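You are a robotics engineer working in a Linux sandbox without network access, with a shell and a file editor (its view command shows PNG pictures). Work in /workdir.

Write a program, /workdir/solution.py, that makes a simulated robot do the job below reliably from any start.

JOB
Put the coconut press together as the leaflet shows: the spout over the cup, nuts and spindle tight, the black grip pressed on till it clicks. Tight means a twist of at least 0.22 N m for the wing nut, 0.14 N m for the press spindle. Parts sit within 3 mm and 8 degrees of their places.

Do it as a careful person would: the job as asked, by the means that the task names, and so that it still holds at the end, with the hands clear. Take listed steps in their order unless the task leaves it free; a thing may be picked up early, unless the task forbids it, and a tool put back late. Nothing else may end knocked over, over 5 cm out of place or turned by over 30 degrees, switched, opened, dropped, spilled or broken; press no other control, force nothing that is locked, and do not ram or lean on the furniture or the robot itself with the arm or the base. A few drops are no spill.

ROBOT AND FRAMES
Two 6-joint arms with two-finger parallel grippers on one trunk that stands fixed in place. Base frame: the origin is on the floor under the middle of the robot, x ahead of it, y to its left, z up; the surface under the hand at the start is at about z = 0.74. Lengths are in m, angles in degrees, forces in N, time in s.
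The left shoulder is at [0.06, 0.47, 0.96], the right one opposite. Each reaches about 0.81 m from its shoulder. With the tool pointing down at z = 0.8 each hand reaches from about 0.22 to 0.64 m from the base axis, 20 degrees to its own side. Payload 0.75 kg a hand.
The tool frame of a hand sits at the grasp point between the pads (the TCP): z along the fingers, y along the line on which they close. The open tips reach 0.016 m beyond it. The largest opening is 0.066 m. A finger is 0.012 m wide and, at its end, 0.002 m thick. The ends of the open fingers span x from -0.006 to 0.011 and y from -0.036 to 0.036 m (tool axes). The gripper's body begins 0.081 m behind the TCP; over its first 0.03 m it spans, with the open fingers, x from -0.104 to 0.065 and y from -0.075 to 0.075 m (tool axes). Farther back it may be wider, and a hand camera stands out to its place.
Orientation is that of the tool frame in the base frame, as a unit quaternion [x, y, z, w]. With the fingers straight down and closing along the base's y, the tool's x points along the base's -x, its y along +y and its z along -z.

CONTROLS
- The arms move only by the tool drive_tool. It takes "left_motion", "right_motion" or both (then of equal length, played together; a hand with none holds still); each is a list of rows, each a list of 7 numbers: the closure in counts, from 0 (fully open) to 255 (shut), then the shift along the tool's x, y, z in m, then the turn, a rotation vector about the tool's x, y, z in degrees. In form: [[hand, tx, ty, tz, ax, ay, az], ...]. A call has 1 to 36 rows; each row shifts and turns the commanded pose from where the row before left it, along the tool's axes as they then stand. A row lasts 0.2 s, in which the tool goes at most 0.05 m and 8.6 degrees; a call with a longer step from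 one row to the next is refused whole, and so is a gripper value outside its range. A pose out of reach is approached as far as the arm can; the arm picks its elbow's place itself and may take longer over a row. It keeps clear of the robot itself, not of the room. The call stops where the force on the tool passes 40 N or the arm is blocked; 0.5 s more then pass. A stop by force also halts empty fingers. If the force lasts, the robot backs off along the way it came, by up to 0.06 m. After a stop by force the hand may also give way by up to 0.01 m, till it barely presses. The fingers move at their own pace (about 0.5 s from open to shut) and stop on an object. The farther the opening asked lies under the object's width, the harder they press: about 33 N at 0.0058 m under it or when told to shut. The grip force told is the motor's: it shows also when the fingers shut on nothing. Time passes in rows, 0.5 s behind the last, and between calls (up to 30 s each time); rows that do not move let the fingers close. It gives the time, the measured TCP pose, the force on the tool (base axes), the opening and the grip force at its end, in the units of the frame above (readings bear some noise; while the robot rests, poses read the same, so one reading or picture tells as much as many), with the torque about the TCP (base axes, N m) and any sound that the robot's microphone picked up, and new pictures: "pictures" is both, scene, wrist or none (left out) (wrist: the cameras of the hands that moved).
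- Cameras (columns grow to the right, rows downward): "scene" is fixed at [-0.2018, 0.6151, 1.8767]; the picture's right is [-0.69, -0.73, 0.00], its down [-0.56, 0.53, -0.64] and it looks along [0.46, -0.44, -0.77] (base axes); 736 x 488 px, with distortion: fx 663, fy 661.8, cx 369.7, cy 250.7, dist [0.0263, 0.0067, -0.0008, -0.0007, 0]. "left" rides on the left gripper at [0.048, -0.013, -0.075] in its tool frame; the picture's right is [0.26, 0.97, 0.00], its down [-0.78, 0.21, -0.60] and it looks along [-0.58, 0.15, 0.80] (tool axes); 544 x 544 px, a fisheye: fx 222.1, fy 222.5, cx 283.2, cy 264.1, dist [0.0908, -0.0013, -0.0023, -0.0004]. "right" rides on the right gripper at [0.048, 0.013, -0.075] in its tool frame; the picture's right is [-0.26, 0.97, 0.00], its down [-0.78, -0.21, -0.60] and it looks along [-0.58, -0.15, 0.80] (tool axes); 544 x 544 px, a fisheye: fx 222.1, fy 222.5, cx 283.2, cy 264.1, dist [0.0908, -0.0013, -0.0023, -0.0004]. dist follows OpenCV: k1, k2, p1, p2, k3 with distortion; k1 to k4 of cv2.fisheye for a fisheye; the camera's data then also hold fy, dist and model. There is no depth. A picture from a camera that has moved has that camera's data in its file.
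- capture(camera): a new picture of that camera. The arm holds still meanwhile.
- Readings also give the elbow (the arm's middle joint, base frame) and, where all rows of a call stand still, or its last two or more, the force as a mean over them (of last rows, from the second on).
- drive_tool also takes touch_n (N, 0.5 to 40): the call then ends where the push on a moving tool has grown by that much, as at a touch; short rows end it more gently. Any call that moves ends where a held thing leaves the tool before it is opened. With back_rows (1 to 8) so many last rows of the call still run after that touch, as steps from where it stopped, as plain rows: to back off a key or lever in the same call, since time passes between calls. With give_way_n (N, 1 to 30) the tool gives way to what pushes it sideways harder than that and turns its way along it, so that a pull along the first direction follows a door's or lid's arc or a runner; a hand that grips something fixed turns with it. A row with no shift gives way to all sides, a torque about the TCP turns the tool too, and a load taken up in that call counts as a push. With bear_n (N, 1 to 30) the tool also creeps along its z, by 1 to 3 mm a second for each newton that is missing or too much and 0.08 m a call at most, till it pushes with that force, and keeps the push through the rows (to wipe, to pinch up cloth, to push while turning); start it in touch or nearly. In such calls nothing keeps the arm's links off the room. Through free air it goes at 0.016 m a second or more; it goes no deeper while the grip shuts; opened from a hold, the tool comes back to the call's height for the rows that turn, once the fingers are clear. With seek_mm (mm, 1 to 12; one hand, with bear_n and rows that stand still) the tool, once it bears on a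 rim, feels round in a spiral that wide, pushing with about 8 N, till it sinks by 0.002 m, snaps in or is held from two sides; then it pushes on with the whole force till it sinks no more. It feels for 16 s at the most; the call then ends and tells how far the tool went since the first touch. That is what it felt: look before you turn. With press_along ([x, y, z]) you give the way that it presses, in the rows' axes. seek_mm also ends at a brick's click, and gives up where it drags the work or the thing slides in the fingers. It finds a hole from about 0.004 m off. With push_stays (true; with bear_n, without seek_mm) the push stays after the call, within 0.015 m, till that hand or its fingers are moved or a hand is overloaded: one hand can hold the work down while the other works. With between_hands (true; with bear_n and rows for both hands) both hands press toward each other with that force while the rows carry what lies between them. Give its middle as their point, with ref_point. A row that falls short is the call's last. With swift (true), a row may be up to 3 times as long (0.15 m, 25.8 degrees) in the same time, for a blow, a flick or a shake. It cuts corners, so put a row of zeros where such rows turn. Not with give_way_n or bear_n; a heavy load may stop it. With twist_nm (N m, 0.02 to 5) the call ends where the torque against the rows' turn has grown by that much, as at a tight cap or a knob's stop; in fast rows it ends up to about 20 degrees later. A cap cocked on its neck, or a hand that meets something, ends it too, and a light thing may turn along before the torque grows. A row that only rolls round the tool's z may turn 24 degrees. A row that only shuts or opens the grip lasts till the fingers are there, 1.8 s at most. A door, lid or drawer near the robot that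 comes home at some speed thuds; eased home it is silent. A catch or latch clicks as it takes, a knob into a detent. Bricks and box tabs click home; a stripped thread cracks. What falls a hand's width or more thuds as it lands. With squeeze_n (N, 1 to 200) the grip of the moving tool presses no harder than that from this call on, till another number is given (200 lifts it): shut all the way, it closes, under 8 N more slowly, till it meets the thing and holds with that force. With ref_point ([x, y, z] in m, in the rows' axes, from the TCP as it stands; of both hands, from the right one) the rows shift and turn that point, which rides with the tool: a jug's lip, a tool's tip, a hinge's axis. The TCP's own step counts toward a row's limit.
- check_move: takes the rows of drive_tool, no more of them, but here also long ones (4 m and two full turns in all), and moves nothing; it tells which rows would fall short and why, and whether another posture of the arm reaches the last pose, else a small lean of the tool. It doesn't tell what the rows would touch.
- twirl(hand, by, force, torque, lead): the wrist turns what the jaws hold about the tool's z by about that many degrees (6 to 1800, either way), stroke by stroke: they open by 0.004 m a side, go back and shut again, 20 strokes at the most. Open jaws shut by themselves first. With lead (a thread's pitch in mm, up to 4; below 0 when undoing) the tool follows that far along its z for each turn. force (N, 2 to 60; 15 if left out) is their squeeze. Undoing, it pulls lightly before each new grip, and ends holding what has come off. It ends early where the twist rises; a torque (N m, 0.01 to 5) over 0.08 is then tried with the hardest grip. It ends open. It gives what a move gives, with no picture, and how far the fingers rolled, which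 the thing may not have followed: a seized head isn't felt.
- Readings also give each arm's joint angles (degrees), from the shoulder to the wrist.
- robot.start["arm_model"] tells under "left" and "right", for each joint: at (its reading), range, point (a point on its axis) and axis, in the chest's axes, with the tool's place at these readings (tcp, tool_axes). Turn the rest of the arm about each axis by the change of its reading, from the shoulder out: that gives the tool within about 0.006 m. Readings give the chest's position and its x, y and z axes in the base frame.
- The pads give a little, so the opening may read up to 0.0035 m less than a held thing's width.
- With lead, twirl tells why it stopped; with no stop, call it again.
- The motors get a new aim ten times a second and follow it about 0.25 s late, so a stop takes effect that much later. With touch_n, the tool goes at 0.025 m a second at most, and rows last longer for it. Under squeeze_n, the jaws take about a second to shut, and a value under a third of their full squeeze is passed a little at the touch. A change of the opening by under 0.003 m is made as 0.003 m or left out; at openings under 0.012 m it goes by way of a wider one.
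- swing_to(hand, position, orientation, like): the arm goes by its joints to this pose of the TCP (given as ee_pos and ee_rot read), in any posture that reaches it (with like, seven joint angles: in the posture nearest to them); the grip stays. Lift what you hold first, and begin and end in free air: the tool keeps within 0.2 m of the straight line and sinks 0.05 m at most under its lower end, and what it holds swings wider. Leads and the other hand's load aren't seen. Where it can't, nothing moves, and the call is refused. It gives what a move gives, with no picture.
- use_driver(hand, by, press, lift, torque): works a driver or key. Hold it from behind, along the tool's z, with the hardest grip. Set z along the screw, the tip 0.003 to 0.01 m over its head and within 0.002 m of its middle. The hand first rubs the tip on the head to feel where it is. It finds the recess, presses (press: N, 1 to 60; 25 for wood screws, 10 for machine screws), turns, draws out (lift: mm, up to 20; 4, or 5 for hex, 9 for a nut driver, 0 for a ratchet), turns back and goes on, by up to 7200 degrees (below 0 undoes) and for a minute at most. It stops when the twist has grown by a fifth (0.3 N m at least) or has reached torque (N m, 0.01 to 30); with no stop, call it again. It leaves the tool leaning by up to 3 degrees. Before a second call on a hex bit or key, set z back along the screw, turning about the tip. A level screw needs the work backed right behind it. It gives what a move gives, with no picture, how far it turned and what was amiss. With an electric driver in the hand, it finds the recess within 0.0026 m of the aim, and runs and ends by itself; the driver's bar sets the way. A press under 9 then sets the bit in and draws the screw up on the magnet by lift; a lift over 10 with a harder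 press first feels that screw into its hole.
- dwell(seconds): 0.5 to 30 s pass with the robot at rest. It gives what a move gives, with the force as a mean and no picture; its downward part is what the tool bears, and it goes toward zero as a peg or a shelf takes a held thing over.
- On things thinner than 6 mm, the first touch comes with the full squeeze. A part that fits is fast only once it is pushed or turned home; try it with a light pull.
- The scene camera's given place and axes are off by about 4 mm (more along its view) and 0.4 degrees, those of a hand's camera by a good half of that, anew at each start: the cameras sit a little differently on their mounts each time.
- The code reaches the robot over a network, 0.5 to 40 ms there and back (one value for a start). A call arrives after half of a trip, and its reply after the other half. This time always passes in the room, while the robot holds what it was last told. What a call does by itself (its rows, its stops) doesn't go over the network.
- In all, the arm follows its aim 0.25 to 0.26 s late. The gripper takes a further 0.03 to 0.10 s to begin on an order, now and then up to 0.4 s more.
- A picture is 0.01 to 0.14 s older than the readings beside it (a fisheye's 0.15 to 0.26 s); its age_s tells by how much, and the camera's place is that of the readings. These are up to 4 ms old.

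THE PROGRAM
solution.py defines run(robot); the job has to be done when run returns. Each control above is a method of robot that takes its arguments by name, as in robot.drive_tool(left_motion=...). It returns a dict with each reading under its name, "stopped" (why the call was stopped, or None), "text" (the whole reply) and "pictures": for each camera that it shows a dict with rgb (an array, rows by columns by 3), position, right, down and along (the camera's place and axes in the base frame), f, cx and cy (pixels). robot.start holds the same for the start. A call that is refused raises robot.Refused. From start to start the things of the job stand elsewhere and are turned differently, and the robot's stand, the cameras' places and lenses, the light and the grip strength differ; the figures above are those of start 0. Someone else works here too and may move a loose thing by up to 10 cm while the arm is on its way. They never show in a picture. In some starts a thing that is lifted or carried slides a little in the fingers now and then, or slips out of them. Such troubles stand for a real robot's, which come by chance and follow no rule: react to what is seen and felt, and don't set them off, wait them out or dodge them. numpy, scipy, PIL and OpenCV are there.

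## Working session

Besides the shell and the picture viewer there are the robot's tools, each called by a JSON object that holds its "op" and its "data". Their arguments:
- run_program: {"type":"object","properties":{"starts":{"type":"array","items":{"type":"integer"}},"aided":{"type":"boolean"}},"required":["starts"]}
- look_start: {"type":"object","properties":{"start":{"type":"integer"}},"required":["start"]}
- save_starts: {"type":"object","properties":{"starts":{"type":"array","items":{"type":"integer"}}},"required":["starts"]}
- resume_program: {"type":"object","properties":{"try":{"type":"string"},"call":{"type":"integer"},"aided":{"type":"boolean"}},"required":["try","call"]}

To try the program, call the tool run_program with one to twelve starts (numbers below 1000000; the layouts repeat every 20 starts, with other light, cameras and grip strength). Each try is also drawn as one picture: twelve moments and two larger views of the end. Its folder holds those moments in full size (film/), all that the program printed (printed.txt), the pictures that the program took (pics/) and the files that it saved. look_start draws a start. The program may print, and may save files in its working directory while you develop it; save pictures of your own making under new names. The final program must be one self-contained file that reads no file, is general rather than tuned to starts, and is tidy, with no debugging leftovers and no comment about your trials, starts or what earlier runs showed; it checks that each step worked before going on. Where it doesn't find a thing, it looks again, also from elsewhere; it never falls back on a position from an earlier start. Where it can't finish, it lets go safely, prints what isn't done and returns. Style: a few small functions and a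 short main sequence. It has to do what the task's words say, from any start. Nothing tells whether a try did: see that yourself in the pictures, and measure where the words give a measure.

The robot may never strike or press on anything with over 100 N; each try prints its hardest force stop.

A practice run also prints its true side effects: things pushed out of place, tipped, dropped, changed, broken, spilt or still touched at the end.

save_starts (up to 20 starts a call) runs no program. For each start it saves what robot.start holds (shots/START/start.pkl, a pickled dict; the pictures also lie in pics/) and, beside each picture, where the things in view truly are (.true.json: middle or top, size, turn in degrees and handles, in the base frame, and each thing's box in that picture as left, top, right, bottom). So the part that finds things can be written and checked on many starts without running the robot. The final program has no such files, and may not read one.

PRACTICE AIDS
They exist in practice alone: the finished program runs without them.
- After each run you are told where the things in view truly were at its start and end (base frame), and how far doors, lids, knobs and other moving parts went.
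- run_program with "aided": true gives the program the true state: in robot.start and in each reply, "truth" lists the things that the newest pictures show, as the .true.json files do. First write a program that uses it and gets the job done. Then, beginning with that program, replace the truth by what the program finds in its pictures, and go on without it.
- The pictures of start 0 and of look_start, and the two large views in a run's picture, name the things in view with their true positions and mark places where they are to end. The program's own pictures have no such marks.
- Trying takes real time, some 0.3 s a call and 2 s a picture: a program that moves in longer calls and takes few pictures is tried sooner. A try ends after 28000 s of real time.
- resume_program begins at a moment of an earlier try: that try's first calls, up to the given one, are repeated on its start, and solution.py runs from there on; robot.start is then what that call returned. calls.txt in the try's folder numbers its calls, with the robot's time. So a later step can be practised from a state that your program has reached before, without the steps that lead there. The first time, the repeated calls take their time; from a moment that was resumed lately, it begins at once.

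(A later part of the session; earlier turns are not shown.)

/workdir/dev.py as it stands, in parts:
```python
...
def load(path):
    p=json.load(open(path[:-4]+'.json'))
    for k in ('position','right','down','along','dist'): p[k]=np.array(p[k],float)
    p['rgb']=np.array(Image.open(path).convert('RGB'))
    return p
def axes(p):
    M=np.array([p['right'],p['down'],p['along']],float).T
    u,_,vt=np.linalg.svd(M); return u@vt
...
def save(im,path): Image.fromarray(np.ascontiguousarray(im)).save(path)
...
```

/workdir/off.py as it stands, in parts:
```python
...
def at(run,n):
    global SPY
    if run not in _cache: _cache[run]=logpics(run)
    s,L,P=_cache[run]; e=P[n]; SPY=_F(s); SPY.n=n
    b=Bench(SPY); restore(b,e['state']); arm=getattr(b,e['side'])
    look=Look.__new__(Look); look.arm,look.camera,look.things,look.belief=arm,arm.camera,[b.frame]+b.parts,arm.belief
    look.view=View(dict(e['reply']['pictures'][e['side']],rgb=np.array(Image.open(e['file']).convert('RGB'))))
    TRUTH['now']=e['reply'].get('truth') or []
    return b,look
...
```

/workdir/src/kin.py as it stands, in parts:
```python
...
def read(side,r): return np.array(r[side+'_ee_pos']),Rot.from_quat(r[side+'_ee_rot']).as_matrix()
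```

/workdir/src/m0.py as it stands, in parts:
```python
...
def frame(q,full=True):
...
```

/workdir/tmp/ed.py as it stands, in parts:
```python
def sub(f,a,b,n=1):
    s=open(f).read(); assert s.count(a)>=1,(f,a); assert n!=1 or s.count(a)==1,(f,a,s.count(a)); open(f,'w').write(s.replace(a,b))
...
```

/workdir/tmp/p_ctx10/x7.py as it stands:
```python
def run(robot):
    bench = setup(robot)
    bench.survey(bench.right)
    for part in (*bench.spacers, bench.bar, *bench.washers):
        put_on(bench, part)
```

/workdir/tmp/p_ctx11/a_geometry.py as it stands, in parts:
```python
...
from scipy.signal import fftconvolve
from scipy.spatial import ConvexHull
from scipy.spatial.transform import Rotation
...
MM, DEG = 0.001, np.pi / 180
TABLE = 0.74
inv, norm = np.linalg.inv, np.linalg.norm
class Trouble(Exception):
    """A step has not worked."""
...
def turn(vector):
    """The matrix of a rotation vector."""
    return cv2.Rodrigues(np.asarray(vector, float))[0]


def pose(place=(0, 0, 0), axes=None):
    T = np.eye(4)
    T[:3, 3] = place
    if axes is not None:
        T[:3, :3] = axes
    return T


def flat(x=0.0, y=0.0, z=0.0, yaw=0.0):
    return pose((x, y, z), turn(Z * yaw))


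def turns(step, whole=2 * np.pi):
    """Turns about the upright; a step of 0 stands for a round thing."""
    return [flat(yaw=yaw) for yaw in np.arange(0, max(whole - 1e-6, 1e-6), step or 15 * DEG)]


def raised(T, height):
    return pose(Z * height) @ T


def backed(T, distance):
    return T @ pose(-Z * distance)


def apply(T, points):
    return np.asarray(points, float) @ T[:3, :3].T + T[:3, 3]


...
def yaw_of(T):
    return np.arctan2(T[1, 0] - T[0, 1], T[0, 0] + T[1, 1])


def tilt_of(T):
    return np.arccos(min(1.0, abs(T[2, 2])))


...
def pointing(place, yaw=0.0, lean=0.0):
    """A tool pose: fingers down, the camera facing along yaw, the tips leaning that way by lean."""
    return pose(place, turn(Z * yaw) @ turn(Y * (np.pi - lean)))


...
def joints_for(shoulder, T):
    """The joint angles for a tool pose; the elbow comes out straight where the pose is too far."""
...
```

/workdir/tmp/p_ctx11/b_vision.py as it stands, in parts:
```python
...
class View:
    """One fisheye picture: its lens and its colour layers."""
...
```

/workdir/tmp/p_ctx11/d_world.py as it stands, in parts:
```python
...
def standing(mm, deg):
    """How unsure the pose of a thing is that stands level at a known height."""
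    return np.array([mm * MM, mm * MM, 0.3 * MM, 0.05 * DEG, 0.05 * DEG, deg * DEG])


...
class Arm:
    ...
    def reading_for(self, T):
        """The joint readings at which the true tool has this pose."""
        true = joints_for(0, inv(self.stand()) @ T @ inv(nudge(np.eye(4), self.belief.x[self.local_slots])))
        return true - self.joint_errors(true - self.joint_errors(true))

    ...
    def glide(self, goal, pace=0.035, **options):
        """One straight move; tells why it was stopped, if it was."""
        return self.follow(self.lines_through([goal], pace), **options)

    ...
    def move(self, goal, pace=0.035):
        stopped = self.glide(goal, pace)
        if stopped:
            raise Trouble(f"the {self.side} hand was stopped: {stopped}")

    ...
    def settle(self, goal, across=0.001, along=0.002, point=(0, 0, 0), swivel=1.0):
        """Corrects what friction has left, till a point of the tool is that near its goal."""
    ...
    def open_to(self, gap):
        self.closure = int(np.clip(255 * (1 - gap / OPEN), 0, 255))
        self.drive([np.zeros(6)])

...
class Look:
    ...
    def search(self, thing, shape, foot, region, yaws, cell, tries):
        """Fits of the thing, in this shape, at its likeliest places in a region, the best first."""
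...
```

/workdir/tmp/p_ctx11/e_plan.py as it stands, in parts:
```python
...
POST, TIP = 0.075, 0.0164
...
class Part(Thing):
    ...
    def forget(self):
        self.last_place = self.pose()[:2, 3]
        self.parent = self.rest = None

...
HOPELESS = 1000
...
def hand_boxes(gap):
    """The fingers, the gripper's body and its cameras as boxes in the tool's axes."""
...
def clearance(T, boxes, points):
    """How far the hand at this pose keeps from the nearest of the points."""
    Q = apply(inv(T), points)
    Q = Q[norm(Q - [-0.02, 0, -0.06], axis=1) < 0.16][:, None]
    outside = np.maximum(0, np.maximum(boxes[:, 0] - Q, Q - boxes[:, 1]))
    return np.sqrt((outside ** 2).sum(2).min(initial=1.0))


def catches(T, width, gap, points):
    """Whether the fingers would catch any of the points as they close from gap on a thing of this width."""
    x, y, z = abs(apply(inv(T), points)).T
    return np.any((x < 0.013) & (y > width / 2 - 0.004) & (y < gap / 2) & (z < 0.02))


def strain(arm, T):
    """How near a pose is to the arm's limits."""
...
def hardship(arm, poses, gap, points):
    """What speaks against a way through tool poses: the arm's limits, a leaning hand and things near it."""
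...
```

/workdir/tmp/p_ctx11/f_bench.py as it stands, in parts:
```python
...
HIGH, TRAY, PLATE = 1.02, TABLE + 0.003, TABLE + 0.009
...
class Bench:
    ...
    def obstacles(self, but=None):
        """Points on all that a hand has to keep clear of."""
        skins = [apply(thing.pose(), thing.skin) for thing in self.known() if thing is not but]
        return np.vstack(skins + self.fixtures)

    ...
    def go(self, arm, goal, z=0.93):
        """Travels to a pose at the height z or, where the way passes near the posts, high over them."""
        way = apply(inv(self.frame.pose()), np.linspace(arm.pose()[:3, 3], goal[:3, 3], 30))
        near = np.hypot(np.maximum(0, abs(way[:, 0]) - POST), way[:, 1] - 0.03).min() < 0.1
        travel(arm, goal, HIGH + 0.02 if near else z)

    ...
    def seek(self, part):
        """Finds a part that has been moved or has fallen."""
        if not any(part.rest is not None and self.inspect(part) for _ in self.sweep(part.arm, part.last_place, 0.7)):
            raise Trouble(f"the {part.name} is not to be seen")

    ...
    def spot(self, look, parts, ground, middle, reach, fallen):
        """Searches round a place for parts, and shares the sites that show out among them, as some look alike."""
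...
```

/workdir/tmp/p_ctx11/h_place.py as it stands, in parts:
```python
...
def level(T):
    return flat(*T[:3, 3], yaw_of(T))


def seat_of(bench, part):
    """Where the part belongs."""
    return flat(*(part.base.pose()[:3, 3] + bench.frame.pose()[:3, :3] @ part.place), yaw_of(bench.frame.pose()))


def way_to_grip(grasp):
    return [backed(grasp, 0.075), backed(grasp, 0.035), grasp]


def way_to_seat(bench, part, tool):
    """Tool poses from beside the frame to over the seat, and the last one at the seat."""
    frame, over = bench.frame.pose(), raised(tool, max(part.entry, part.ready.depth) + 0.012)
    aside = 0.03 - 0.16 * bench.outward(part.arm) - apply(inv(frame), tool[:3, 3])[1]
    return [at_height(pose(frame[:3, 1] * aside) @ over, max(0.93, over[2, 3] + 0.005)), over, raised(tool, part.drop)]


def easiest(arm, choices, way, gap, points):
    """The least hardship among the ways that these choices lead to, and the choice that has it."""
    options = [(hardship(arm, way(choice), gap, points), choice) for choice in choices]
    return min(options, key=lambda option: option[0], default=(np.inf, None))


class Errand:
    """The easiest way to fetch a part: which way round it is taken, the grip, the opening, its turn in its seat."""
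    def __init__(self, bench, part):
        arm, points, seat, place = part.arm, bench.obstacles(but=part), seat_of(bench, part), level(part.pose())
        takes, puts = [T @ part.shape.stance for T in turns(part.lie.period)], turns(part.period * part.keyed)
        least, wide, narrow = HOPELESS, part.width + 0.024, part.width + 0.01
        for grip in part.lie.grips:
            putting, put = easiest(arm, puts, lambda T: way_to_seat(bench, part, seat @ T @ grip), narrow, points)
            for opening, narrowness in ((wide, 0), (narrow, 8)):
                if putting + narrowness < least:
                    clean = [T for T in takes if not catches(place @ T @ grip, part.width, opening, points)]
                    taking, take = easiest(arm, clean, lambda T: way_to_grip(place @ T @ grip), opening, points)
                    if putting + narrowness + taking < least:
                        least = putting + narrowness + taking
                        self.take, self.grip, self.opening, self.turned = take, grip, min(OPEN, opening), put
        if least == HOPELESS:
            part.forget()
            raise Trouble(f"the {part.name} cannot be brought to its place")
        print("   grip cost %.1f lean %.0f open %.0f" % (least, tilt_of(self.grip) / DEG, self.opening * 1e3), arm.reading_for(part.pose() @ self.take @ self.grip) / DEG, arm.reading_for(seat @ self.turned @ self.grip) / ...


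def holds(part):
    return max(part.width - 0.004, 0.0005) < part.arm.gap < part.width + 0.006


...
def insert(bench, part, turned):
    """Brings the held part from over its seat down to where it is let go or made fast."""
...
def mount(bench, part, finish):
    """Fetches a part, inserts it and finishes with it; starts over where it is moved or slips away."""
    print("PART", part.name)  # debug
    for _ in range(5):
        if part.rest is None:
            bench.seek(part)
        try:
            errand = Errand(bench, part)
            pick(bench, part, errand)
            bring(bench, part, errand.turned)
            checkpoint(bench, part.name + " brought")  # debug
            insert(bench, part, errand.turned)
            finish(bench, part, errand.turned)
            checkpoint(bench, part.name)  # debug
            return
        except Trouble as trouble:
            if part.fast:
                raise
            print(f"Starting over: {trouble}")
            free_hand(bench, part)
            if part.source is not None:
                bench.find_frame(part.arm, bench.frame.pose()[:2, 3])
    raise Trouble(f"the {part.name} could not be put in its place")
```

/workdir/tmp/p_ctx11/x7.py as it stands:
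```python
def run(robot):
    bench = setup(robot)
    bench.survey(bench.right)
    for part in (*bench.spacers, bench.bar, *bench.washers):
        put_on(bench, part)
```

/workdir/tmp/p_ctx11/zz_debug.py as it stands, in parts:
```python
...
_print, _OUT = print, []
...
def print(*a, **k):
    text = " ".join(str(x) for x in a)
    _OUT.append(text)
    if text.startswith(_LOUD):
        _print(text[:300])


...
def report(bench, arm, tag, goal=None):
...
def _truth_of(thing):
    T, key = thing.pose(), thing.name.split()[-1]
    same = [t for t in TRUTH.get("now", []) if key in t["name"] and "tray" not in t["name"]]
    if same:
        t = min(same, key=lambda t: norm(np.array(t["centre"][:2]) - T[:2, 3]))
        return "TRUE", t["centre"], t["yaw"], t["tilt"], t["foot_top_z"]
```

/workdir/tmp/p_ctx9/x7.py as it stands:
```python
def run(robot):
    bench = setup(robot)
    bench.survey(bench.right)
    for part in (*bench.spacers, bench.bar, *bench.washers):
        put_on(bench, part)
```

```bash
cd /workdir && grep -n "class Tipped" -A42 p/*.py | cut -d- -f3- | head -70; grep -n "def tray_rim" -A10 p/c_shapes.py; cat dev.py | head -60
```

```text
p/b_vision.py:171:class Tipped:
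    """The shape of a round thing with this profile (mm) that lies on its side; stance is its pose then."""

    step, spout = 0.002, None

    def __init__(self, profile, kind):
        profile = MM * np.array(profile)
        self.upright = Shape(self.step).lathe([(0, 0), *profile, (0, profile[-1, 1])]).circle(*profile[0], ANY)
        for low, high in zip(profile, profile[1:]):
            self.upright.circle(*high, ANY)
            if high[1] > low[1]:
                self.upright.wall(*low, *high, kind)
        radius, height = profile.max(0)
        self.stance = pose((0, height / 2, radius), turn(X * np.pi / 2))

    def edges(self, eye):
        P, tangent, kind, weight = self.upright.edges(apply(inv(self.stance), eye))
        return apply(self.stance, P), tangent @ self.stance[:3, :3].T, kind, weight

    def hides(self, eye, P):
        return self.upright.hides(apply(inv(self.stance), eye), apply(inv(self.stance), P))

    def skin(self):
        return apply(self.stance, self.upright.skin())


def visible_edges(view, shape, T, others=()):
    """The edges of a thing at T (camera's axes) that show beside the other things, and what share of it they are."""
    eye = inv(T)[:3, 3]
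    P, tangent, kind, weight = shape.edges(eye)
    Q, facing = apply(T, P), ~shape.hides(eye, P)
    keep = facing & view.inside(view.pixels(Q))
    for other, place in others:
        back = inv(place)
        keep &= ~other.hides(back[:3, 3], apply(back, Q))
    return P[keep], tangent[keep], kind[keep], weight[keep], keep.sum() / max(1, facing.sum())


def edge_lines(view, T, P, tangent):
    """Pixels, outward normals and lengths in pixels for each metre of edge points."""
    uv = view.pixels(apply(T, P))
    way = (view.pixels(apply(T, P + 1e-5 * tangent)) - uv) / 1e-5
    length = norm(way, axis=-1)
59:def tray_rim(place):
60-    return apply(place, tray_shape().tubes[0][0])
61-
62-
63-def vessel(outer, inner, height, floor, step):
64-    shape = Shape(step).circle(outer, height, LIGHT).circle(inner, height, DARK).circle(inner, floor, ANY, 0.5)
65-    shape.wall(outer, 0, outer, height, ANY, 0.7).circle(outer, 0.0005, ANY, 0.7)
66-    return shape.lathe([(outer, 0), (outer, height), (inner, height), (inner, floor), (0, floor)])
67-
68-
69-def strainer_shape():
import numpy as np, cv2, json, pickle
from PIL import Image
def load(path):
    p=json.load(open(path[:-4]+'.json'))
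    for k in ('position','right','down','along','dist'): p[k]=np.array(p[k],float)
    p['rgb']=np.array(Image.open(path).convert('RGB'))
    return p
def axes(p):
    M=np.array([p['right'],p['down'],p['along']],float).T
    u,_,vt=np.linalg.svd(M); return u@vt
def proj_cam(p,Q):
    Q=np.asarray(Q,float); d=p['dist']
    if p['model']=='fisheye':
        r=np.hypot(Q[...,0],Q[...,1])+1e-12; th=np.arctan2(r,Q[...,2]); t2=th*th
        s=th*(1+t2*(d[0]+t2*(d[1]+t2*(d[2]+t2*d[3]))))/r
        x,y=Q[...,0]*s,Q[...,1]*s
    else:
        a,b=Q[...,0]/Q[...,2],Q[...,1]/Q[...,2]; r2=a*a+b*b
        k=1+r2*(d[0]+r2*(d[1]+r2*d[4]))
        x=a*k+2*d[2]*a*b+d[3]*(r2+2*a*a); y=b*k+d[2]*(r2+2*b*b)+2*d[3]*a*b
    return np.stack([p['f']*x+p['cx'],p['fy']*y+p['cy']],-1)
def proj(p,P): return proj_cam(p,(np.asarray(P,float)-p['position'])@axes(p))
def ray_cam(p,uv):
    uv=np.asarray(uv,float); x=(uv[...,0]-p['cx'])/p['f']; y=(uv[...,1]-p['cy'])/p['fy']; d=p['dist']
    if p['model']=='fisheye':
        rd=np.hypot(x,y)+1e-12; th=rd.copy()
        for _ in range(30):
            t2=th*th; th=rd/(1+t2*(d[0]+t2*(d[1]+t2*(d[2]+t2*d[3]))))
        return np.stack([x/rd*np.sin(th),y/rd*np.sin(th),np.cos(th)],-1)
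    a,b=x,y
    for _ in range(10):
        r2=a*a+b*b;k=1+r2*(d[0]+r2*(d[1]+r2*d[4]))
        a,b=(x-2*d[2]*a*b-d[3]*(r2+2*a*a))/k,(y-d[2]*(r2+2*b*b)-2*d[3]*a*b)/k
    v=np.stack([a,b,np.ones_like(a)],-1); return v/np.linalg.norm(v,axis=-1,keepdims=True)
def ray(p,uv): return ray_cam(p,uv)@axes(p).T
def hit(p,uv,z):
    d=ray(p,uv); return p['position']+d*((z-p['position'][2])/d[...,2])[...,None]
def virt(p,target,fov=40,n=800,up=(0,0,1)):
    a=np.asarray(target,float)-p['position']; a/=np.linalg.norm(a)
    r=np.cross(a,up); r/=np.linalg.norm(r); d=np.cross(a,r)
    t=np.tan(np.radians(fov/2))*np.linspace(-1,1,n); X,Y=np.meshgrid(t,t)
    uv=proj(p,p['position']+a+X[...,None]*r+Y[...,None]*d).astype(np.float32)
    return cv2.remap(p['rgb'],uv[...,0],uv[...,1],cv2.INTER_CUBIC)
def plane(p,o,ex,ey,w,h,s):
    X,Y=np.meshgrid(np.arange(w)*s,np.arange(h)*s)
    uv=proj(p,np.asarray(o)+X[...,None]*np.asarray(ex)+Y[...,None]*np.asarray(ey)).astype(np.float32)
    return cv2.remap(p['rgb'],uv[...,0],uv[...,1],cv2.INTER_CUBIC)
def save(im,path): Image.fromarray(np.ascontiguousarray(im)).save(path)
def sheet(ims,cols,path):
    h=max(i.shape[0] for i in ims);w=max(i.shape[1] for i in ims)
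    rows=(len(ims)+cols-1)//cols; S=np.zeros((rows*h,cols*w,3),np.uint8)
    for k,i in enumerate(ims):
        if i.ndim==2: i=np.dstack([i]*3)
        S[k//cols*h:k//cols*h+i.shape[0],k%cols*w:k%cols*w+i.shape[1]]=i
    save(S,path)
def label(im,t):
    im=np.ascontiguousarray(im).copy(); cv2.putText(im,str(t),(4,16),0,0.55,(0,0,0),3); cv2.putText(im,str(t),(4,16),0,0.55,(255,255,0),1); return im
import sys; sys.path.insert(0,'/workdir/p')
def overlay(view,items,box=None,scale=3,pad=12,others=()):
    """items: (shape,T_cam) ; draws visible edges"""
```

```bash
cd /workdir && cat > tmp/t118.py <<'E'
exec(open("off.py").read())
s,L=pickle.load(open('runs/045_start118/log.pkl','rb'))
n=max(e['n'] for e in L if 'state' in e and e['n']<=845)
b,look=at('045_start118',n)
arm=b.right
p0=s['pictures']['right']
read0=pose(s['right_ee_pos'],Rotation.from_quat(s['right_ee_rot']).as_matrix())
mount0=inv(read0)@pose(p0['position'],Rotation.from_matrix(np.array([p0['right'],p0['down'],p0['along']]).T).as_matrix())
def use(f):
    p=load(f); T=pose(p['position'],axes(p))@inv(mount0)
    arm.read=T; arm.q=joints_for(arm.shoulder,T); arm.gap=0.0659
    look.view=View(p)
use('runs/044_start118/pics/1033_right.png')
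b.frame.put(None,flat(0.319,-0.019,TABLE,153*DEG),standing(1,1))
sp=b.spindle; sp.rest=None
b.spot(look,[sp],TRAY,np.array([0.411,-0.445]),0.05,1)
_print(sp.lies.index(sp.lie),sp.pose()[:3,3],yaw_of(sp.pose())/DEG)
U=sp.pose()@sp.shape.stance; _print('thread tip',U[:3,3],'axis',U[:3,2])
E
cat > tmp/t118b.py <<'E'
exec(open("tmp/t118.py").read())
part=sp
points, seat, place = b.obstacles(but=part), seat_of(b, part), level(part.pose())
takes, puts = [T @ part.shape.stance for T in turns(part.lie.period)], turns(part.period * part.keyed)
wide, narrow = part.width + 0.024, part.width + 0.01
for grip in part.lie.grips:
    putting, put = easiest(arm, puts, lambda T: way_to_seat(b, part, seat @ T @ grip), narrow, points)
    G=place@takes[0]@grip
    _print('tilt at take %.0f'%(tilt_of(G)/DEG),'putting %.1f'%putting,'q',arm.reading_for(G)/DEG,'strain',[strain(arm,T) for T in way_to_grip(G)],
      [(catches(G,part.width,o,points),round(clearance(G,hand_boxes(o),points)*1e3,1)) for o in (wide,narrow)])
E
python3 tmp/t118b.py
```

```text
1 [ 0.41 -0.44  0.74] 31.434069892487166
thread tip [ 0.39 -0.42  0.76] axis [ 0.52 -0.85  0.  ]
tilt at take 45 putting 10.2 q [ -13.81   43.57   96.15   30.68   76.8  -146.62] strain [np.float64(0.12544336321175037), np.float64(0.12827393323838082), np.float64(0.13097405753672367)] [(np.True_, np.float64(0.0)), (np.True_, np.float64(0.0))]
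tilt at take 35 putting 14.4 q [ -11.11   37.87  102.05   27.2    67.04 -143.6 ] strain [np.float64(0.12083665578499979), np.float64(0.1231974566024766), np.float64(0.1256309361384822)] [(np.True_, np.float64(0.0)), (np.True_, np.float64(0.0))]
tilt at take 25 putting 20.0 q [  -7.75   32.78  107.67   22.78   57.28 -138.87] strain [np.float64(0.1132724819795441), np.float64(0.11527403537968056), np.float64(0.11748278249046797)] [(np.True_, np.float64(0.0)), (np.True_, np.float64(0.0))]
tilt at take 15 putting 29.0 q [  -3.73   28.5   112.88   16.51   47.77 -131.56] strain [np.float64(0.10205928929408307), np.float64(0.1036190565813766), np.float64(0.10544178656722202)] [(np.True_, np.float64(0.0)), (np.True_, np.float64(0.0))]
tilt at take 0 putting 49.7 q [   3.52   24.13  119.62    0.19   35.4  -112.4 ] strain [np.float64(0.07689795293469102), np.float64(0.07692897029507739), np.float64(0.07696968252882137)] [(np.True_, np.float64(0.0)), (np.True_, np.float64(0.0))]
```

```bash
cd /workdir && cat > tmp/slips.py <<'E'
import glob,re,pickle,os
for f in sorted(glob.glob('runs/*/debug.txt')):
    run=f.split('/')[1]
    lines=open(f).read().split('\n'); part=None; L=None
    for l in lines:
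        if l.startswith('PART'): part=l[5:]
        m=re.match(r'\s+#(\d+) drive_tool: .*left the tool',l)
        if m and os.path.exists(f'runs/{run}/log.pkl'):
            n=int(m.group(1))
            if L is None: L=pickle.load(open(f'runs/{run}/log.pkl','rb'))[1]
            e=[e for e in L if e['n']==n][0]
            side='left' if 'left_motion' in e['kw'] else 'right'
            key=(part or '').split()[-1] if part else ''
            out=None
            for e2 in L:
                if e2['n']>n and e2['reply'].get('truth') and e2['reply'].get('pictures'):
                    c=[(t['centre'],t['tilt']) for t in e2['reply']['truth'] if key in t['name'] and 'tray' not in t['name']]
                    if c: out=c; break
            print(run,n,part,[round(x,3) for x in e['reply'][side+'_ee_pos']],re.search(r'row \d+',l).group(0),len(e['kw'][side+'_motion']),'->',out)
E
python3 tmp/slips.py; grep -c "Starting over" runs/04[34]*/printed.txt
```

```text
024_start1 625 wing nut [0.24, -0.055, 0.964] row 16 26 -> [([0.234, -0.055, 0.951], 0), ([0.376, -0.103, 0.944], 0)]
024_start1 731 wing nut [0.229, -0.055, 0.961] row 1 2 -> [([0.228, -0.058, 0.944], 0), ([0.372, -0.102, 0.944], 0)]
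024_start2 607 wing nut [0.383, -0.084, 0.959] row 4 16 -> [([0.343, -0.28, 0.754], 0), ([0.389, -0.098, 0.951], 0)]
024_start2 741 wing nut [0.266, -0.006, 0.962] row 5 5 -> [([0.269, -0.012, 0.951], 0), ([0.387, -0.104, 0.944], 0)]
024_start2 857 wing nut [0.264, -0.005, 0.964] row 3 27 -> [([0.267, -0.013, 0.944], 0), ([0.386, -0.104, 0.944], 0)]
024_start6 449 wing nut [0.42, -0.067, 0.963] row 5 7 -> [([0.417, -0.068, 0.951], 0), ([0.343, -0.365, 0.754], 0)]
026_start28 665 wing nut [0.38, -0.09, 0.962] row 2 2 -> [([0.38, -0.09, 0.944], 1), ([0.329, -0.424, 0.754], 0)]
029_start70 193 basket [0.524, 0.247, 0.937] row 6 6 -> [([0.544, 0.326, 0.779], 90)]
040_start74 189 plunger [0.424, 0.21, 0.822] row 8 8 -> [([0.42, 0.214, 0.762], 0)]
runs/043_start106/printed.txt:0
runs/043_start107/printed.txt:1
runs/043_start108/printed.txt:0
runs/043_start109/printed.txt:1
runs/043_start110/printed.txt:1
runs/043_start111/printed.txt:1
runs/044_start112/printed.txt:0
runs/044_start113/printed.txt:1
runs/044_start114/printed.txt:1
runs/044_start115/printed.txt:3
runs/044_start116/printed.txt:1
runs/044_start117/printed.txt:0
runs/044_start118/printed.txt:6
```

```bash
cd /workdir && cat > tmp/all.py <<'E'
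import sys,glob,os
from PIL import Image, ImageDraw
run,side,lo,hi=sys.argv[1],sys.argv[2],int(sys.argv[3]),int(sys.argv[4])
fs=sorted(glob.glob(f"runs/{run}/pics/*_{side}.png"),key=lambda p:int(os.path.basename(p).split("_")[0]))
fs=[f for f in fs if lo<=int(os.path.basename(f).split("_")[0])<=hi]
W=200; cols=9
rows=(len(fs)+cols-1)//cols
im=Image.new("RGB",(W*cols,150*rows))
for i,f in enumerate(fs):
    t=Image.open(f).convert("RGB").crop((60,0,500,330)).resize((W,150),Image.LANCZOS)
    ImageDraw.Draw(t).text((3,3),os.path.basename(f).split("_")[0],fill=(255,255,0))
    im.paste(t,((i%cols)*W,(i//cols)*150))
im.save(sys.argv[5])
E
python3 tmp/all.py 043_start107 left 1 2000 tmp/a.png; python3 tmp/all.py 043_start109 left 1 2000 tmp/b.png;  python3 tmp/all.py 044_start115 right 330 2000 tmp/c.png
```

```text
(no output)
```

View /workdir/tmp/a.png

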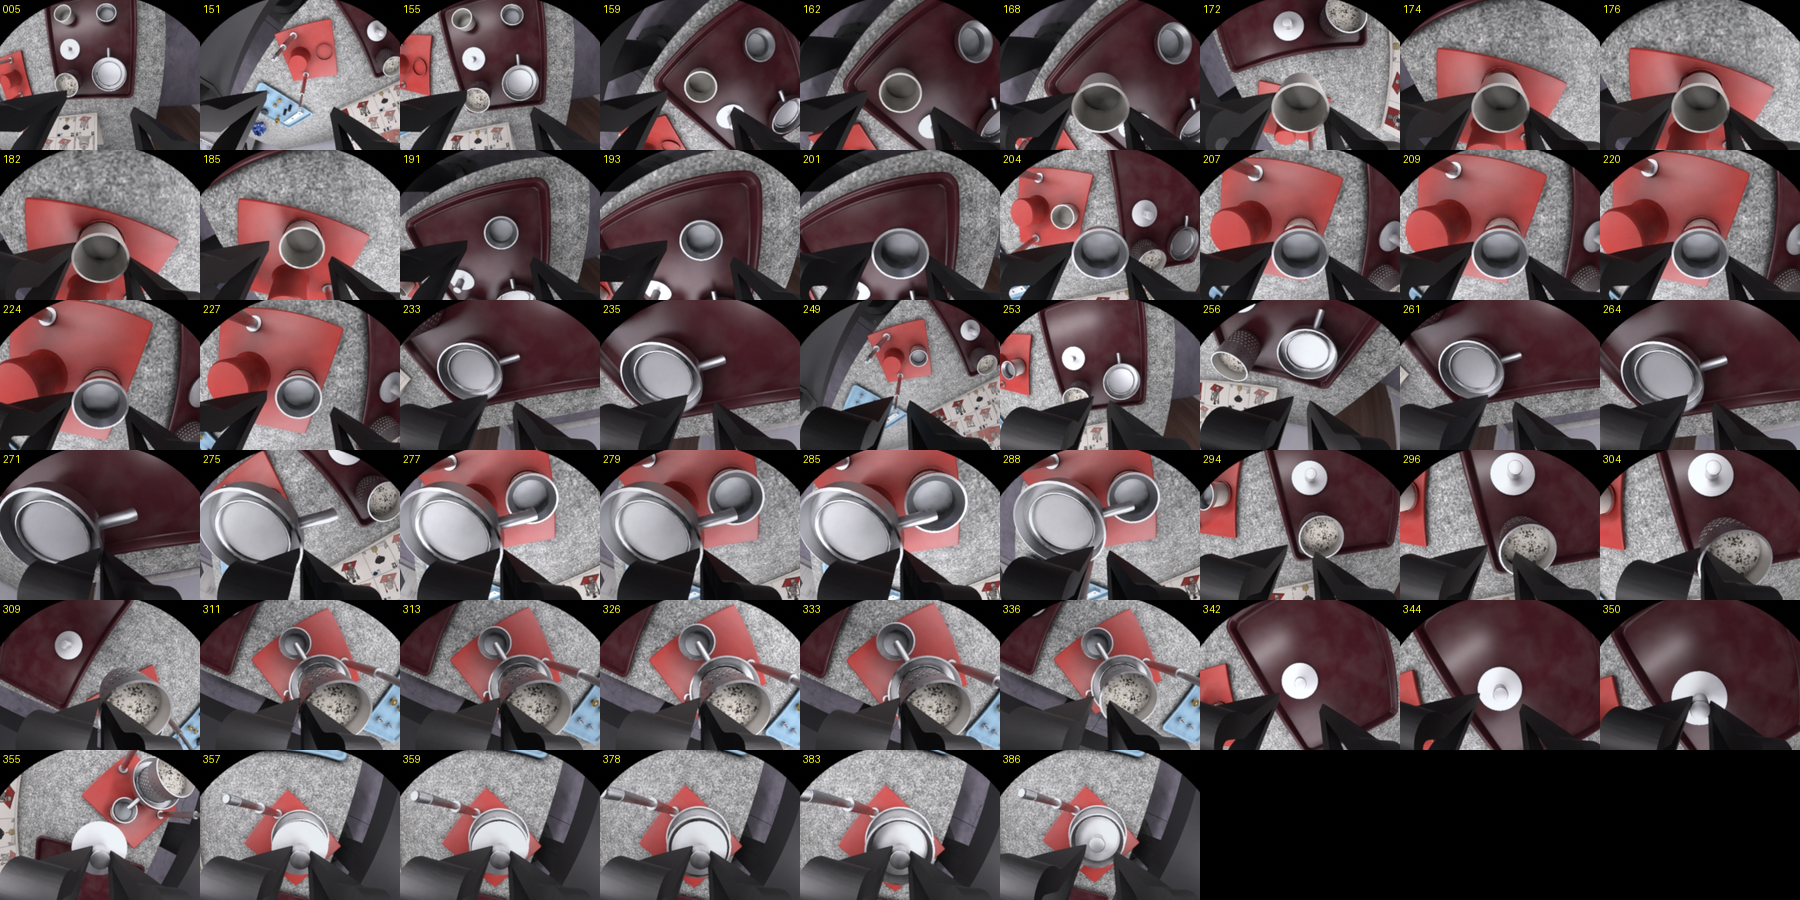

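View /workdir/tmp/b.png

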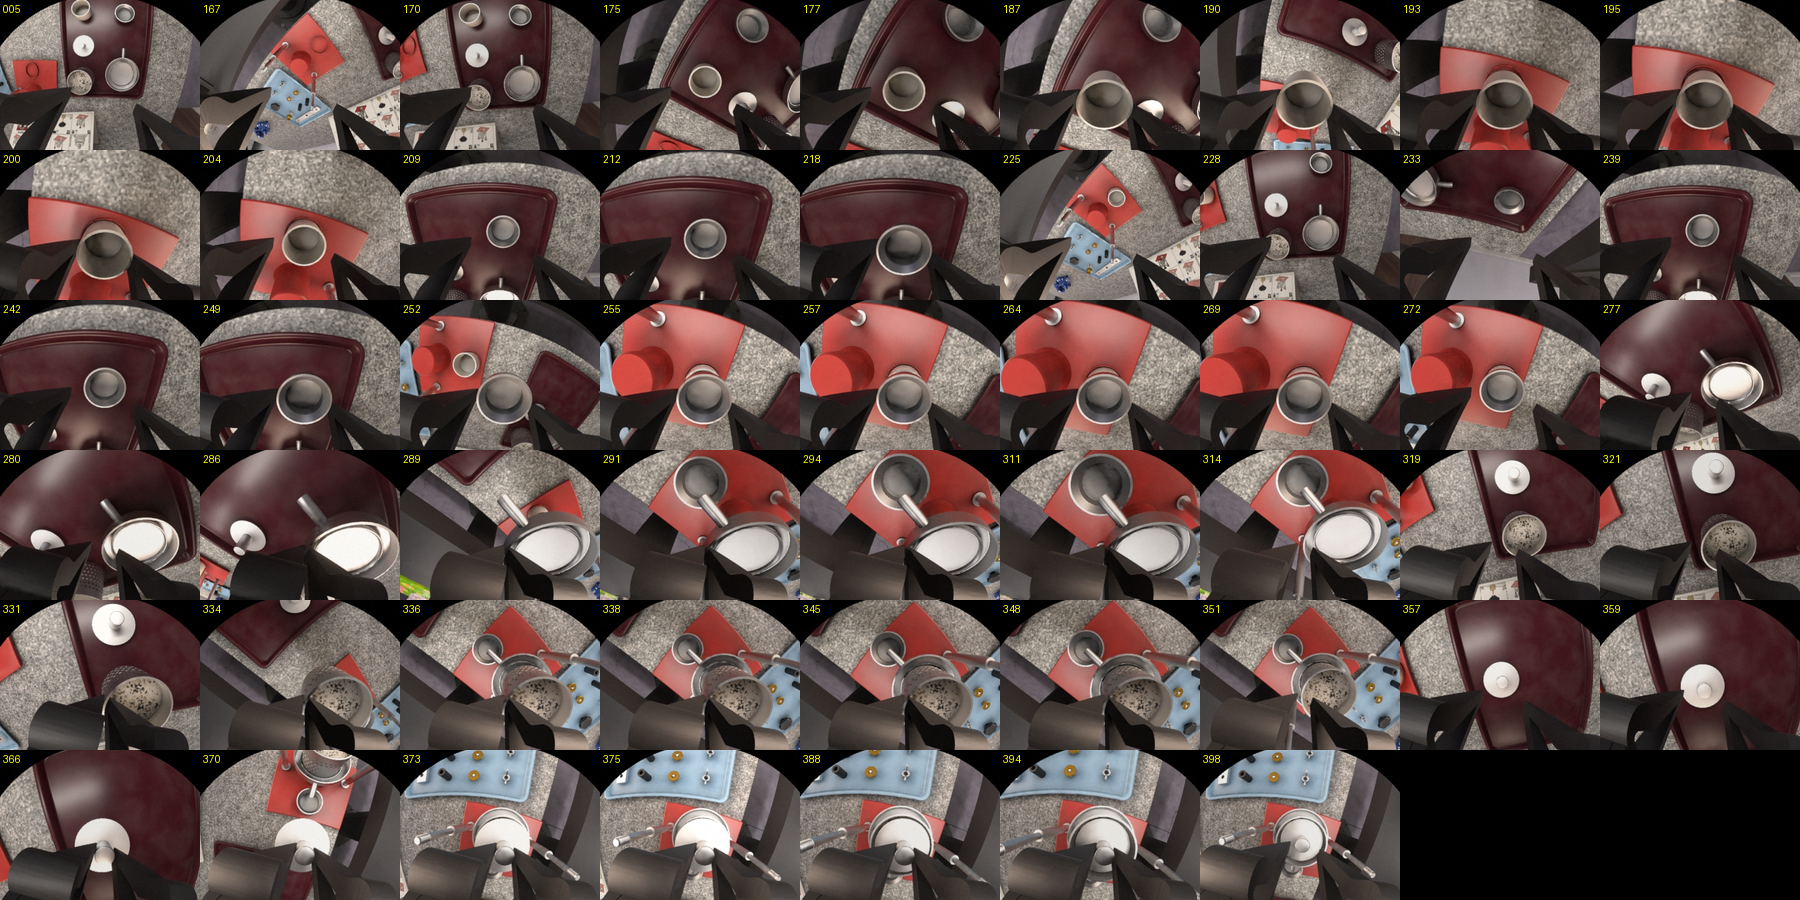

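View /workdir/tmp/c.png

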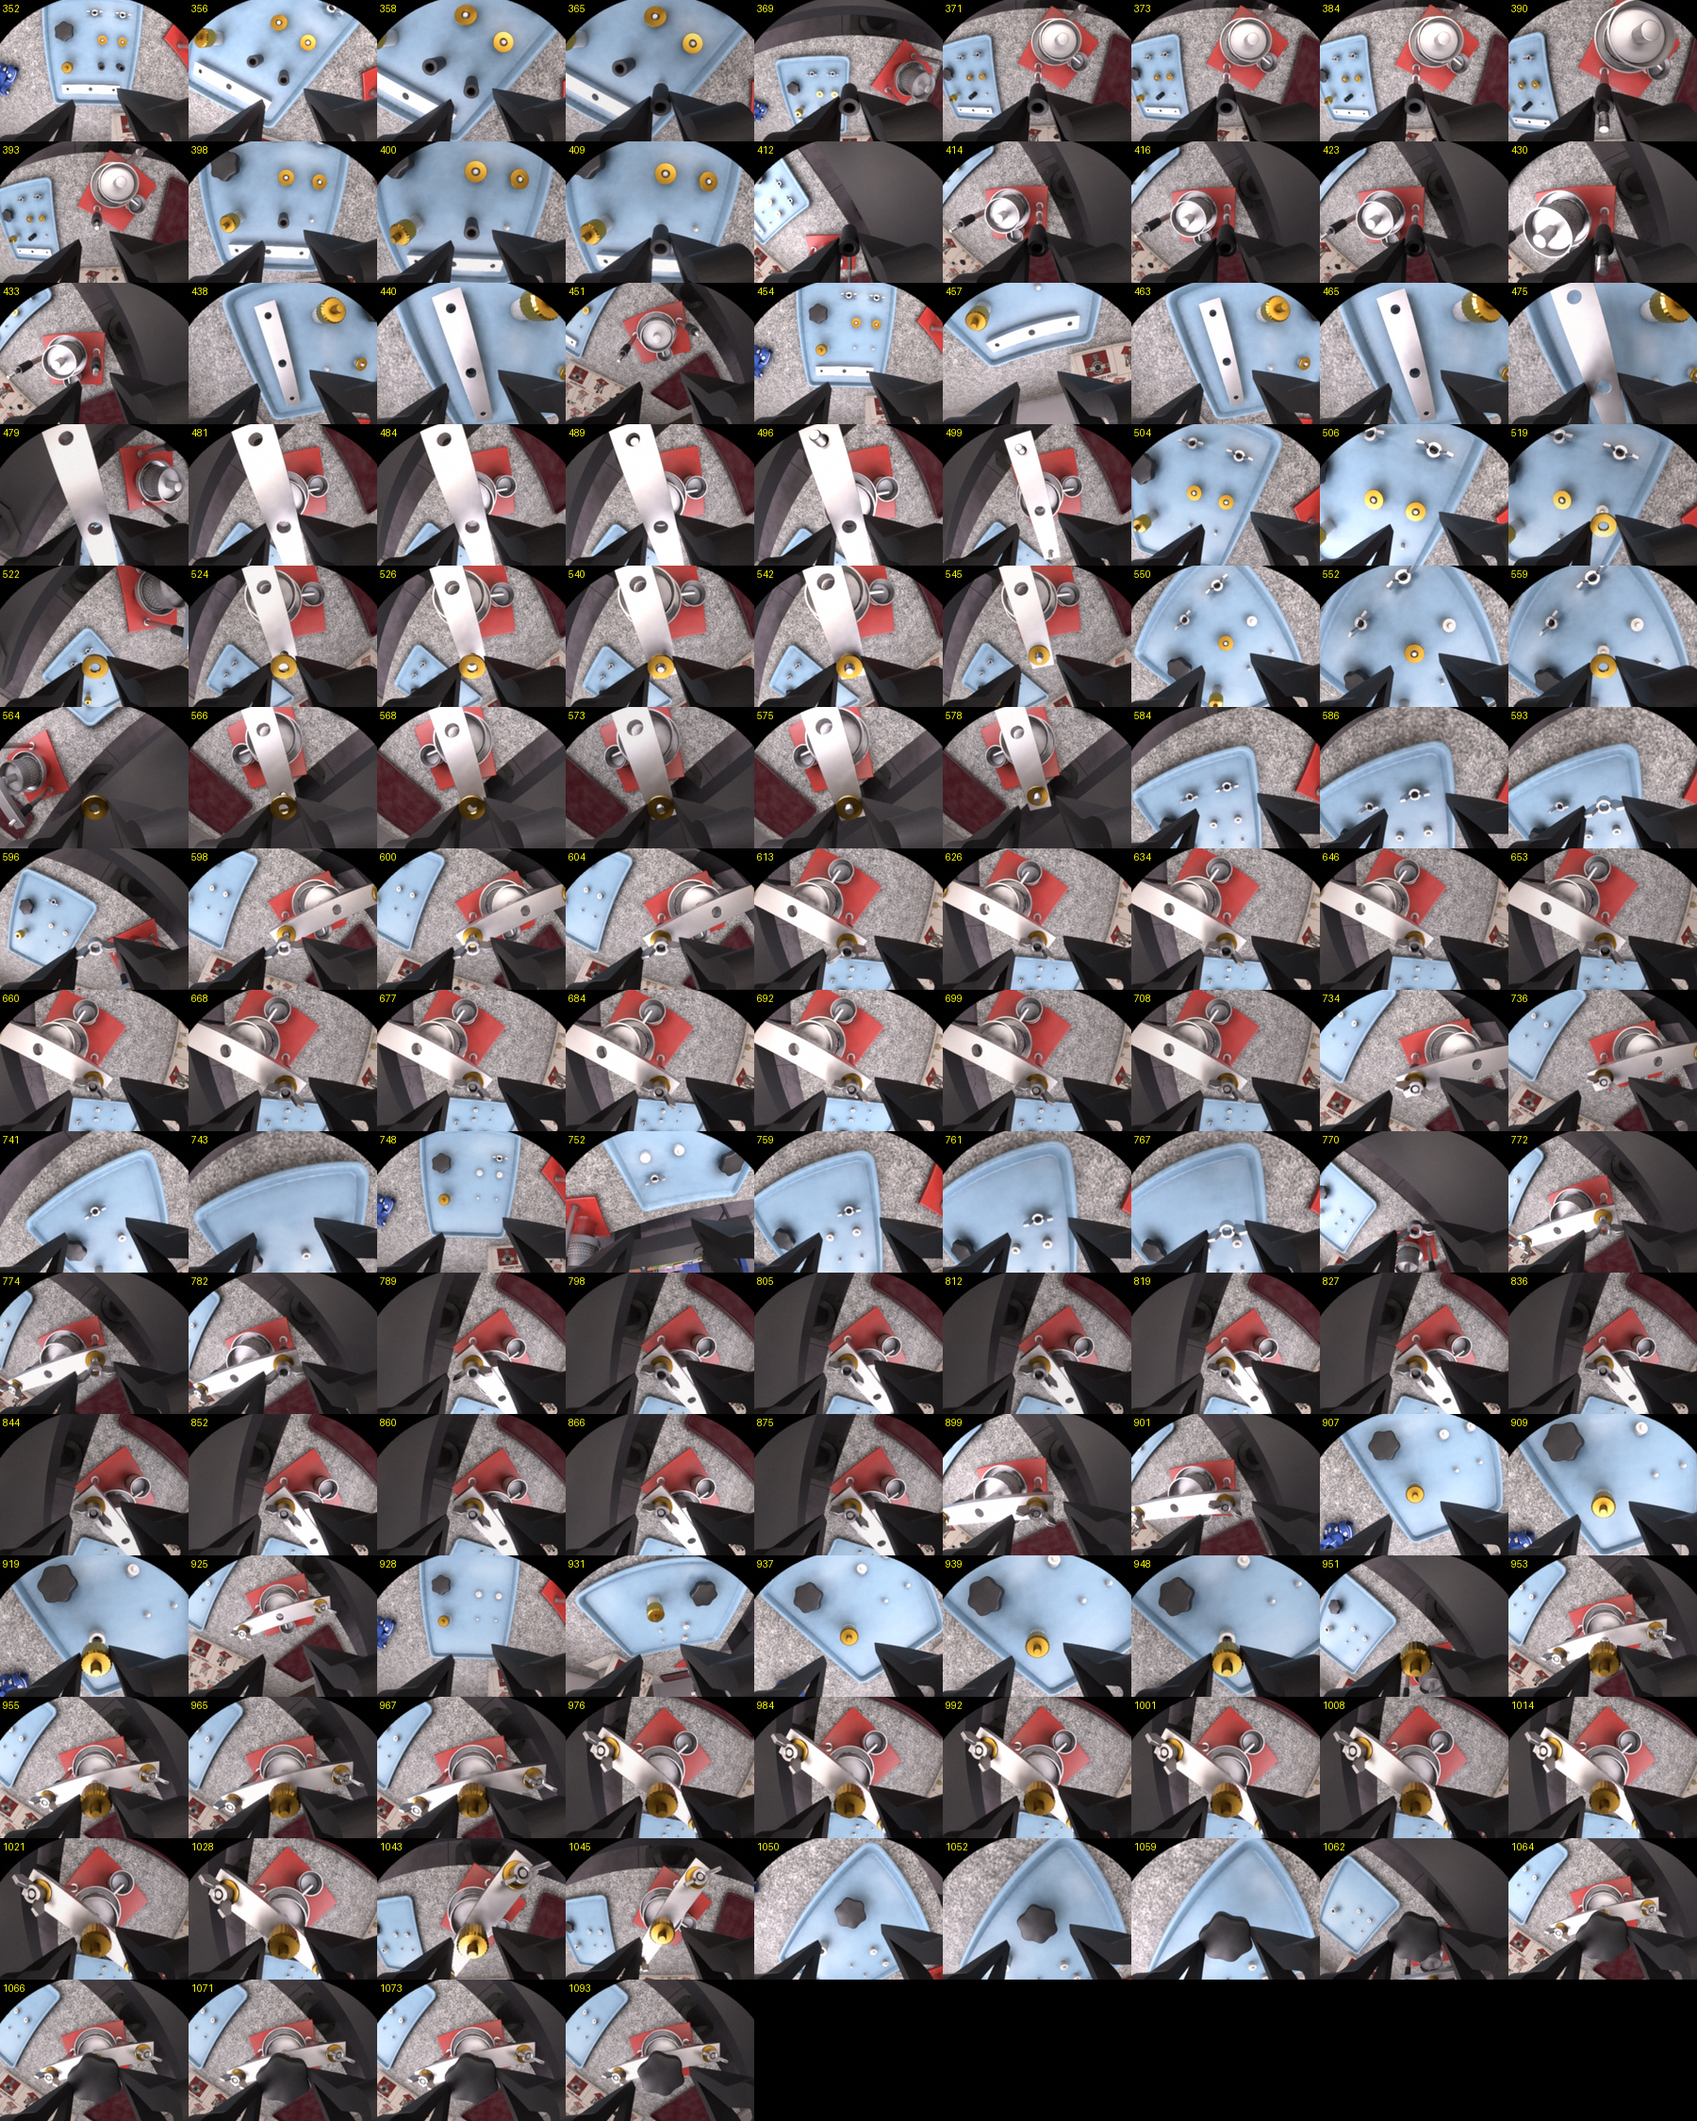

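```bash
cd /workdir && cat tmp/ed.py; grep -n "def skin" -A16 p/b_vision.py | head -40; grep -n "ConvexHull" p/*.py; cat > tmp/e1.py <<'E'
import sys; sys.path.insert(0,'tmp')
from ed import sub
sub('p/a_geometry.py','from scipy.spatial import ConvexHull','from scipy.spatial import ConvexHull, KDTree')
sub('p/h_place.py','''        least, wide, narrow = HOPELESS, part.width + 0.024, part.width + 0.01
''','''        self.grip, least, wide, narrow = None, HOPELESS, part.width + 0.024, part.width + 0.01
''')
sub('p/h_place.py','''        if least == HOPELESS:
            part.forget()
            raise Trouble(f"the {part.name} cannot be brought to its place")
        print("   grip cost''','''        if self.grip is not None: print("   grip cost''')
sub('p/h_place.py','''def holds(part):
''','''def shoves(bench, part):
    """The cost and the tool poses of each way to push a part along, till the tips stand where its middle was."""
    points, middle, skin = bench.obstacles(but=part), part.pose()[:3, 3], apply(part.pose(), part.skin)
    others, tips = KDTree(points), (*middle[:2], min(skin[:, 2].min() + 0.007, skin[:, 2].mean()))
    for heading in turns(0):
        ahead, end = heading[:3, 0], backed(pointing(tips, yaw_of(heading), 15 * DEG), TIP)
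        behind = np.max((middle - skin) @ ahead)
        start = pose(-ahead * (behind + 0.016)) @ end
        way = [raised(start, 0.07), raised(start, 0.03), start, end]
        rooms = [others.query(skin + ahead * slid)[0].min() for slid in np.linspace(0.005, behind + 0.008, 6)]
        crowded = (max(0, 0.04 - rooms[-1]) / 0.004) ** 2 + HOPELESS * (min(rooms) < 0.002)
        yield hardship(part.arm, way, 0, points) + crowded, way


def shove(bench, part):
    """Pushes a part that no grip fits, with the shut fingers, to where it has more room."""
    arm, (cost, way) = part.arm, min(shoves(bench, part), key=lambda option: option[0])
    print("   SHOVE cost %.1f heading %.0f" % (cost, yaw_of(way[0] @ pose(axes=turn(Y * np.pi))) / DEG), part.pose()[:3, 3], _truth_of(part))  # debug
    part.forget()
    if cost >= HOPELESS:
        raise Trouble(f"the {part.name} cannot be brought to its place")
    arm.open_to(0.002)
    bench.go(arm, way[0])
    for goal in way[1:3]:
        arm.move(goal, 0.012)
        arm.settle(goal, 0.0015)
    arm.glide(way[3], 0.004, touch_n=12)
    report(bench, arm, "shoved", way[3])  # debug
    arm.move(way[1], 0.012)


def holds(part):
''')
sub('p/h_place.py','''    for _ in range(5):
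        if part.rest is None:
            bench.seek(part)
        try:
            errand = Errand(bench, part)
''','''    for _ in range(8):
        if part.rest is None:
            bench.seek(part)
        try:
            errand = Errand(bench, part)
            if errand.grip is None:
                shove(bench, part)
                continue
''')
E
python3 tmp/e1.py
cat > tmp/t118c.py <<'E'
exec(open("tmp/t118.py").read())
import time
t=time.time()
for c,w in shoves(b,sp): _print('%.1f'%c, (w[3][:2,3]-w[2][:2,3]).round(3), '%.0f'%(np.angle(complex(*(w[3][:2,3]-w[2][:2,3])))/DEG))
_print(time.time()-t)
E
python3 tmp/t118c.py
```

```text
def sub(f,a,b,n=1):
    s=open(f).read(); assert s.count(a)>=1,(f,a); assert n!=1 or s.count(a)==1,(f,a,s.count(a)); open(f,'w').write(s.replace(a,b))
def cut(f,a,b,new):
    s=open(f).read(); i=s.index(a); j=s.index(b,i) if b else len(s); open(f,'w').write(s[:i]+new+s[j:])
150:    def skin(self, step=0.01):
151-        """Points spread over the round solids and along the fixed edges."""
152-        points = [P[::int(step / self.step)] for P, *_ in self.fixed]
153-        for x, y, r0, z0, r1, z1 in self.bands:
154-            for r, z in np.linspace((r0, z0), (r1, z1), int(np.hypot(r1 - r0, z1 - z0) / step) + 2):
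155-                a = np.linspace(0, 2 * np.pi, int(2 * np.pi * r / step) + 4)[1:]
156-                points.append(np.c_[x + r * np.cos(a), y + r * np.sin(a), z + 0 * a])
157-        return np.vstack(points)
158-
159-    def hides(self, eye, P, slack=0.002):
160-        """Which of the points P are hidden from eye by this thing."""
161-        rays, hidden = P - eye, np.zeros(len(P), bool)
162-        last = 1 - slack / norm(rays, axis=1)
163-        with np.errstate(divide="ignore", invalid="ignore"):
164-            for faces in self.hulls:
165-                hidden |= hull_hides(eye, rays, last, faces)
166-            for band in self.bands:
--
193:    def skin(self):
194-        return apply(self.stance, self.upright.skin())
195-
196-
197-def visible_edges(view, shape, T, others=()):
198-    """The edges of a thing at T (camera's axes) that show beside the other things, and what share of it they are."""
199-    eye = inv(T)[:3, 3]
200-    P, tangent, kind, weight = shape.edges(eye)
201-    Q, facing = apply(T, P), ~shape.hides(eye, P)
202-    keep = facing & view.inside(view.pixels(Q))
203-    for other, place in others:
204-        back = inv(place)
205-        keep &= ~other.hides(back[:3, 3], apply(back, Q))
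206-    return P[keep], tangent[keep], kind[keep], weight[keep], keep.sum() / max(1, facing.sum())
207-
208-
209-def edge_lines(view, T, P, tangent):
p/a_geometry.py:14:from scipy.spatial import ConvexHull
p/b_vision.py:113:        self.hulls.append(ConvexHull(corners).equations)
1 [ 0.41 -0.44  0.74] 31.434069892487166
thread tip [ 0.39 -0.42  0.76] axis [ 0.52 -0.85  0.  ]
inf [0.04 0.  ] 0
inf [0.03 0.01] 15
2111.9 [0.03 0.01] 30
1095.0 [0.02 0.02] 45
1094.7 [0.02 0.03] 60
1101.7 [0.01 0.04] 75
1109.7 [0.   0.04] 90
90.5 [-0.01  0.04] 105
68.2 [-0.02  0.04] 120
73.9 [-0.03  0.03] 135
1100.8 [-0.04  0.02] 150
inf [-0.04  0.01] 165
inf [-0.04  0.  ] 180
inf [-0.03 -0.01] -165
inf [-0.03 -0.02] -150
1075.4 [-0.02 -0.02] -135
1076.4 [-0.02 -0.03] -120
1106.6 [-0.01 -0.04] -105
2114.6 [ 0.   -0.04] -90
2114.0 [ 0.01 -0.04] -75
97.4 [ 0.02 -0.04] -60
1080.3 [ 0.03 -0.03] -45
2115.6 [ 0.04 -0.02] -30
inf [ 0.04 -0.01] -15
0.08199405670166016
```

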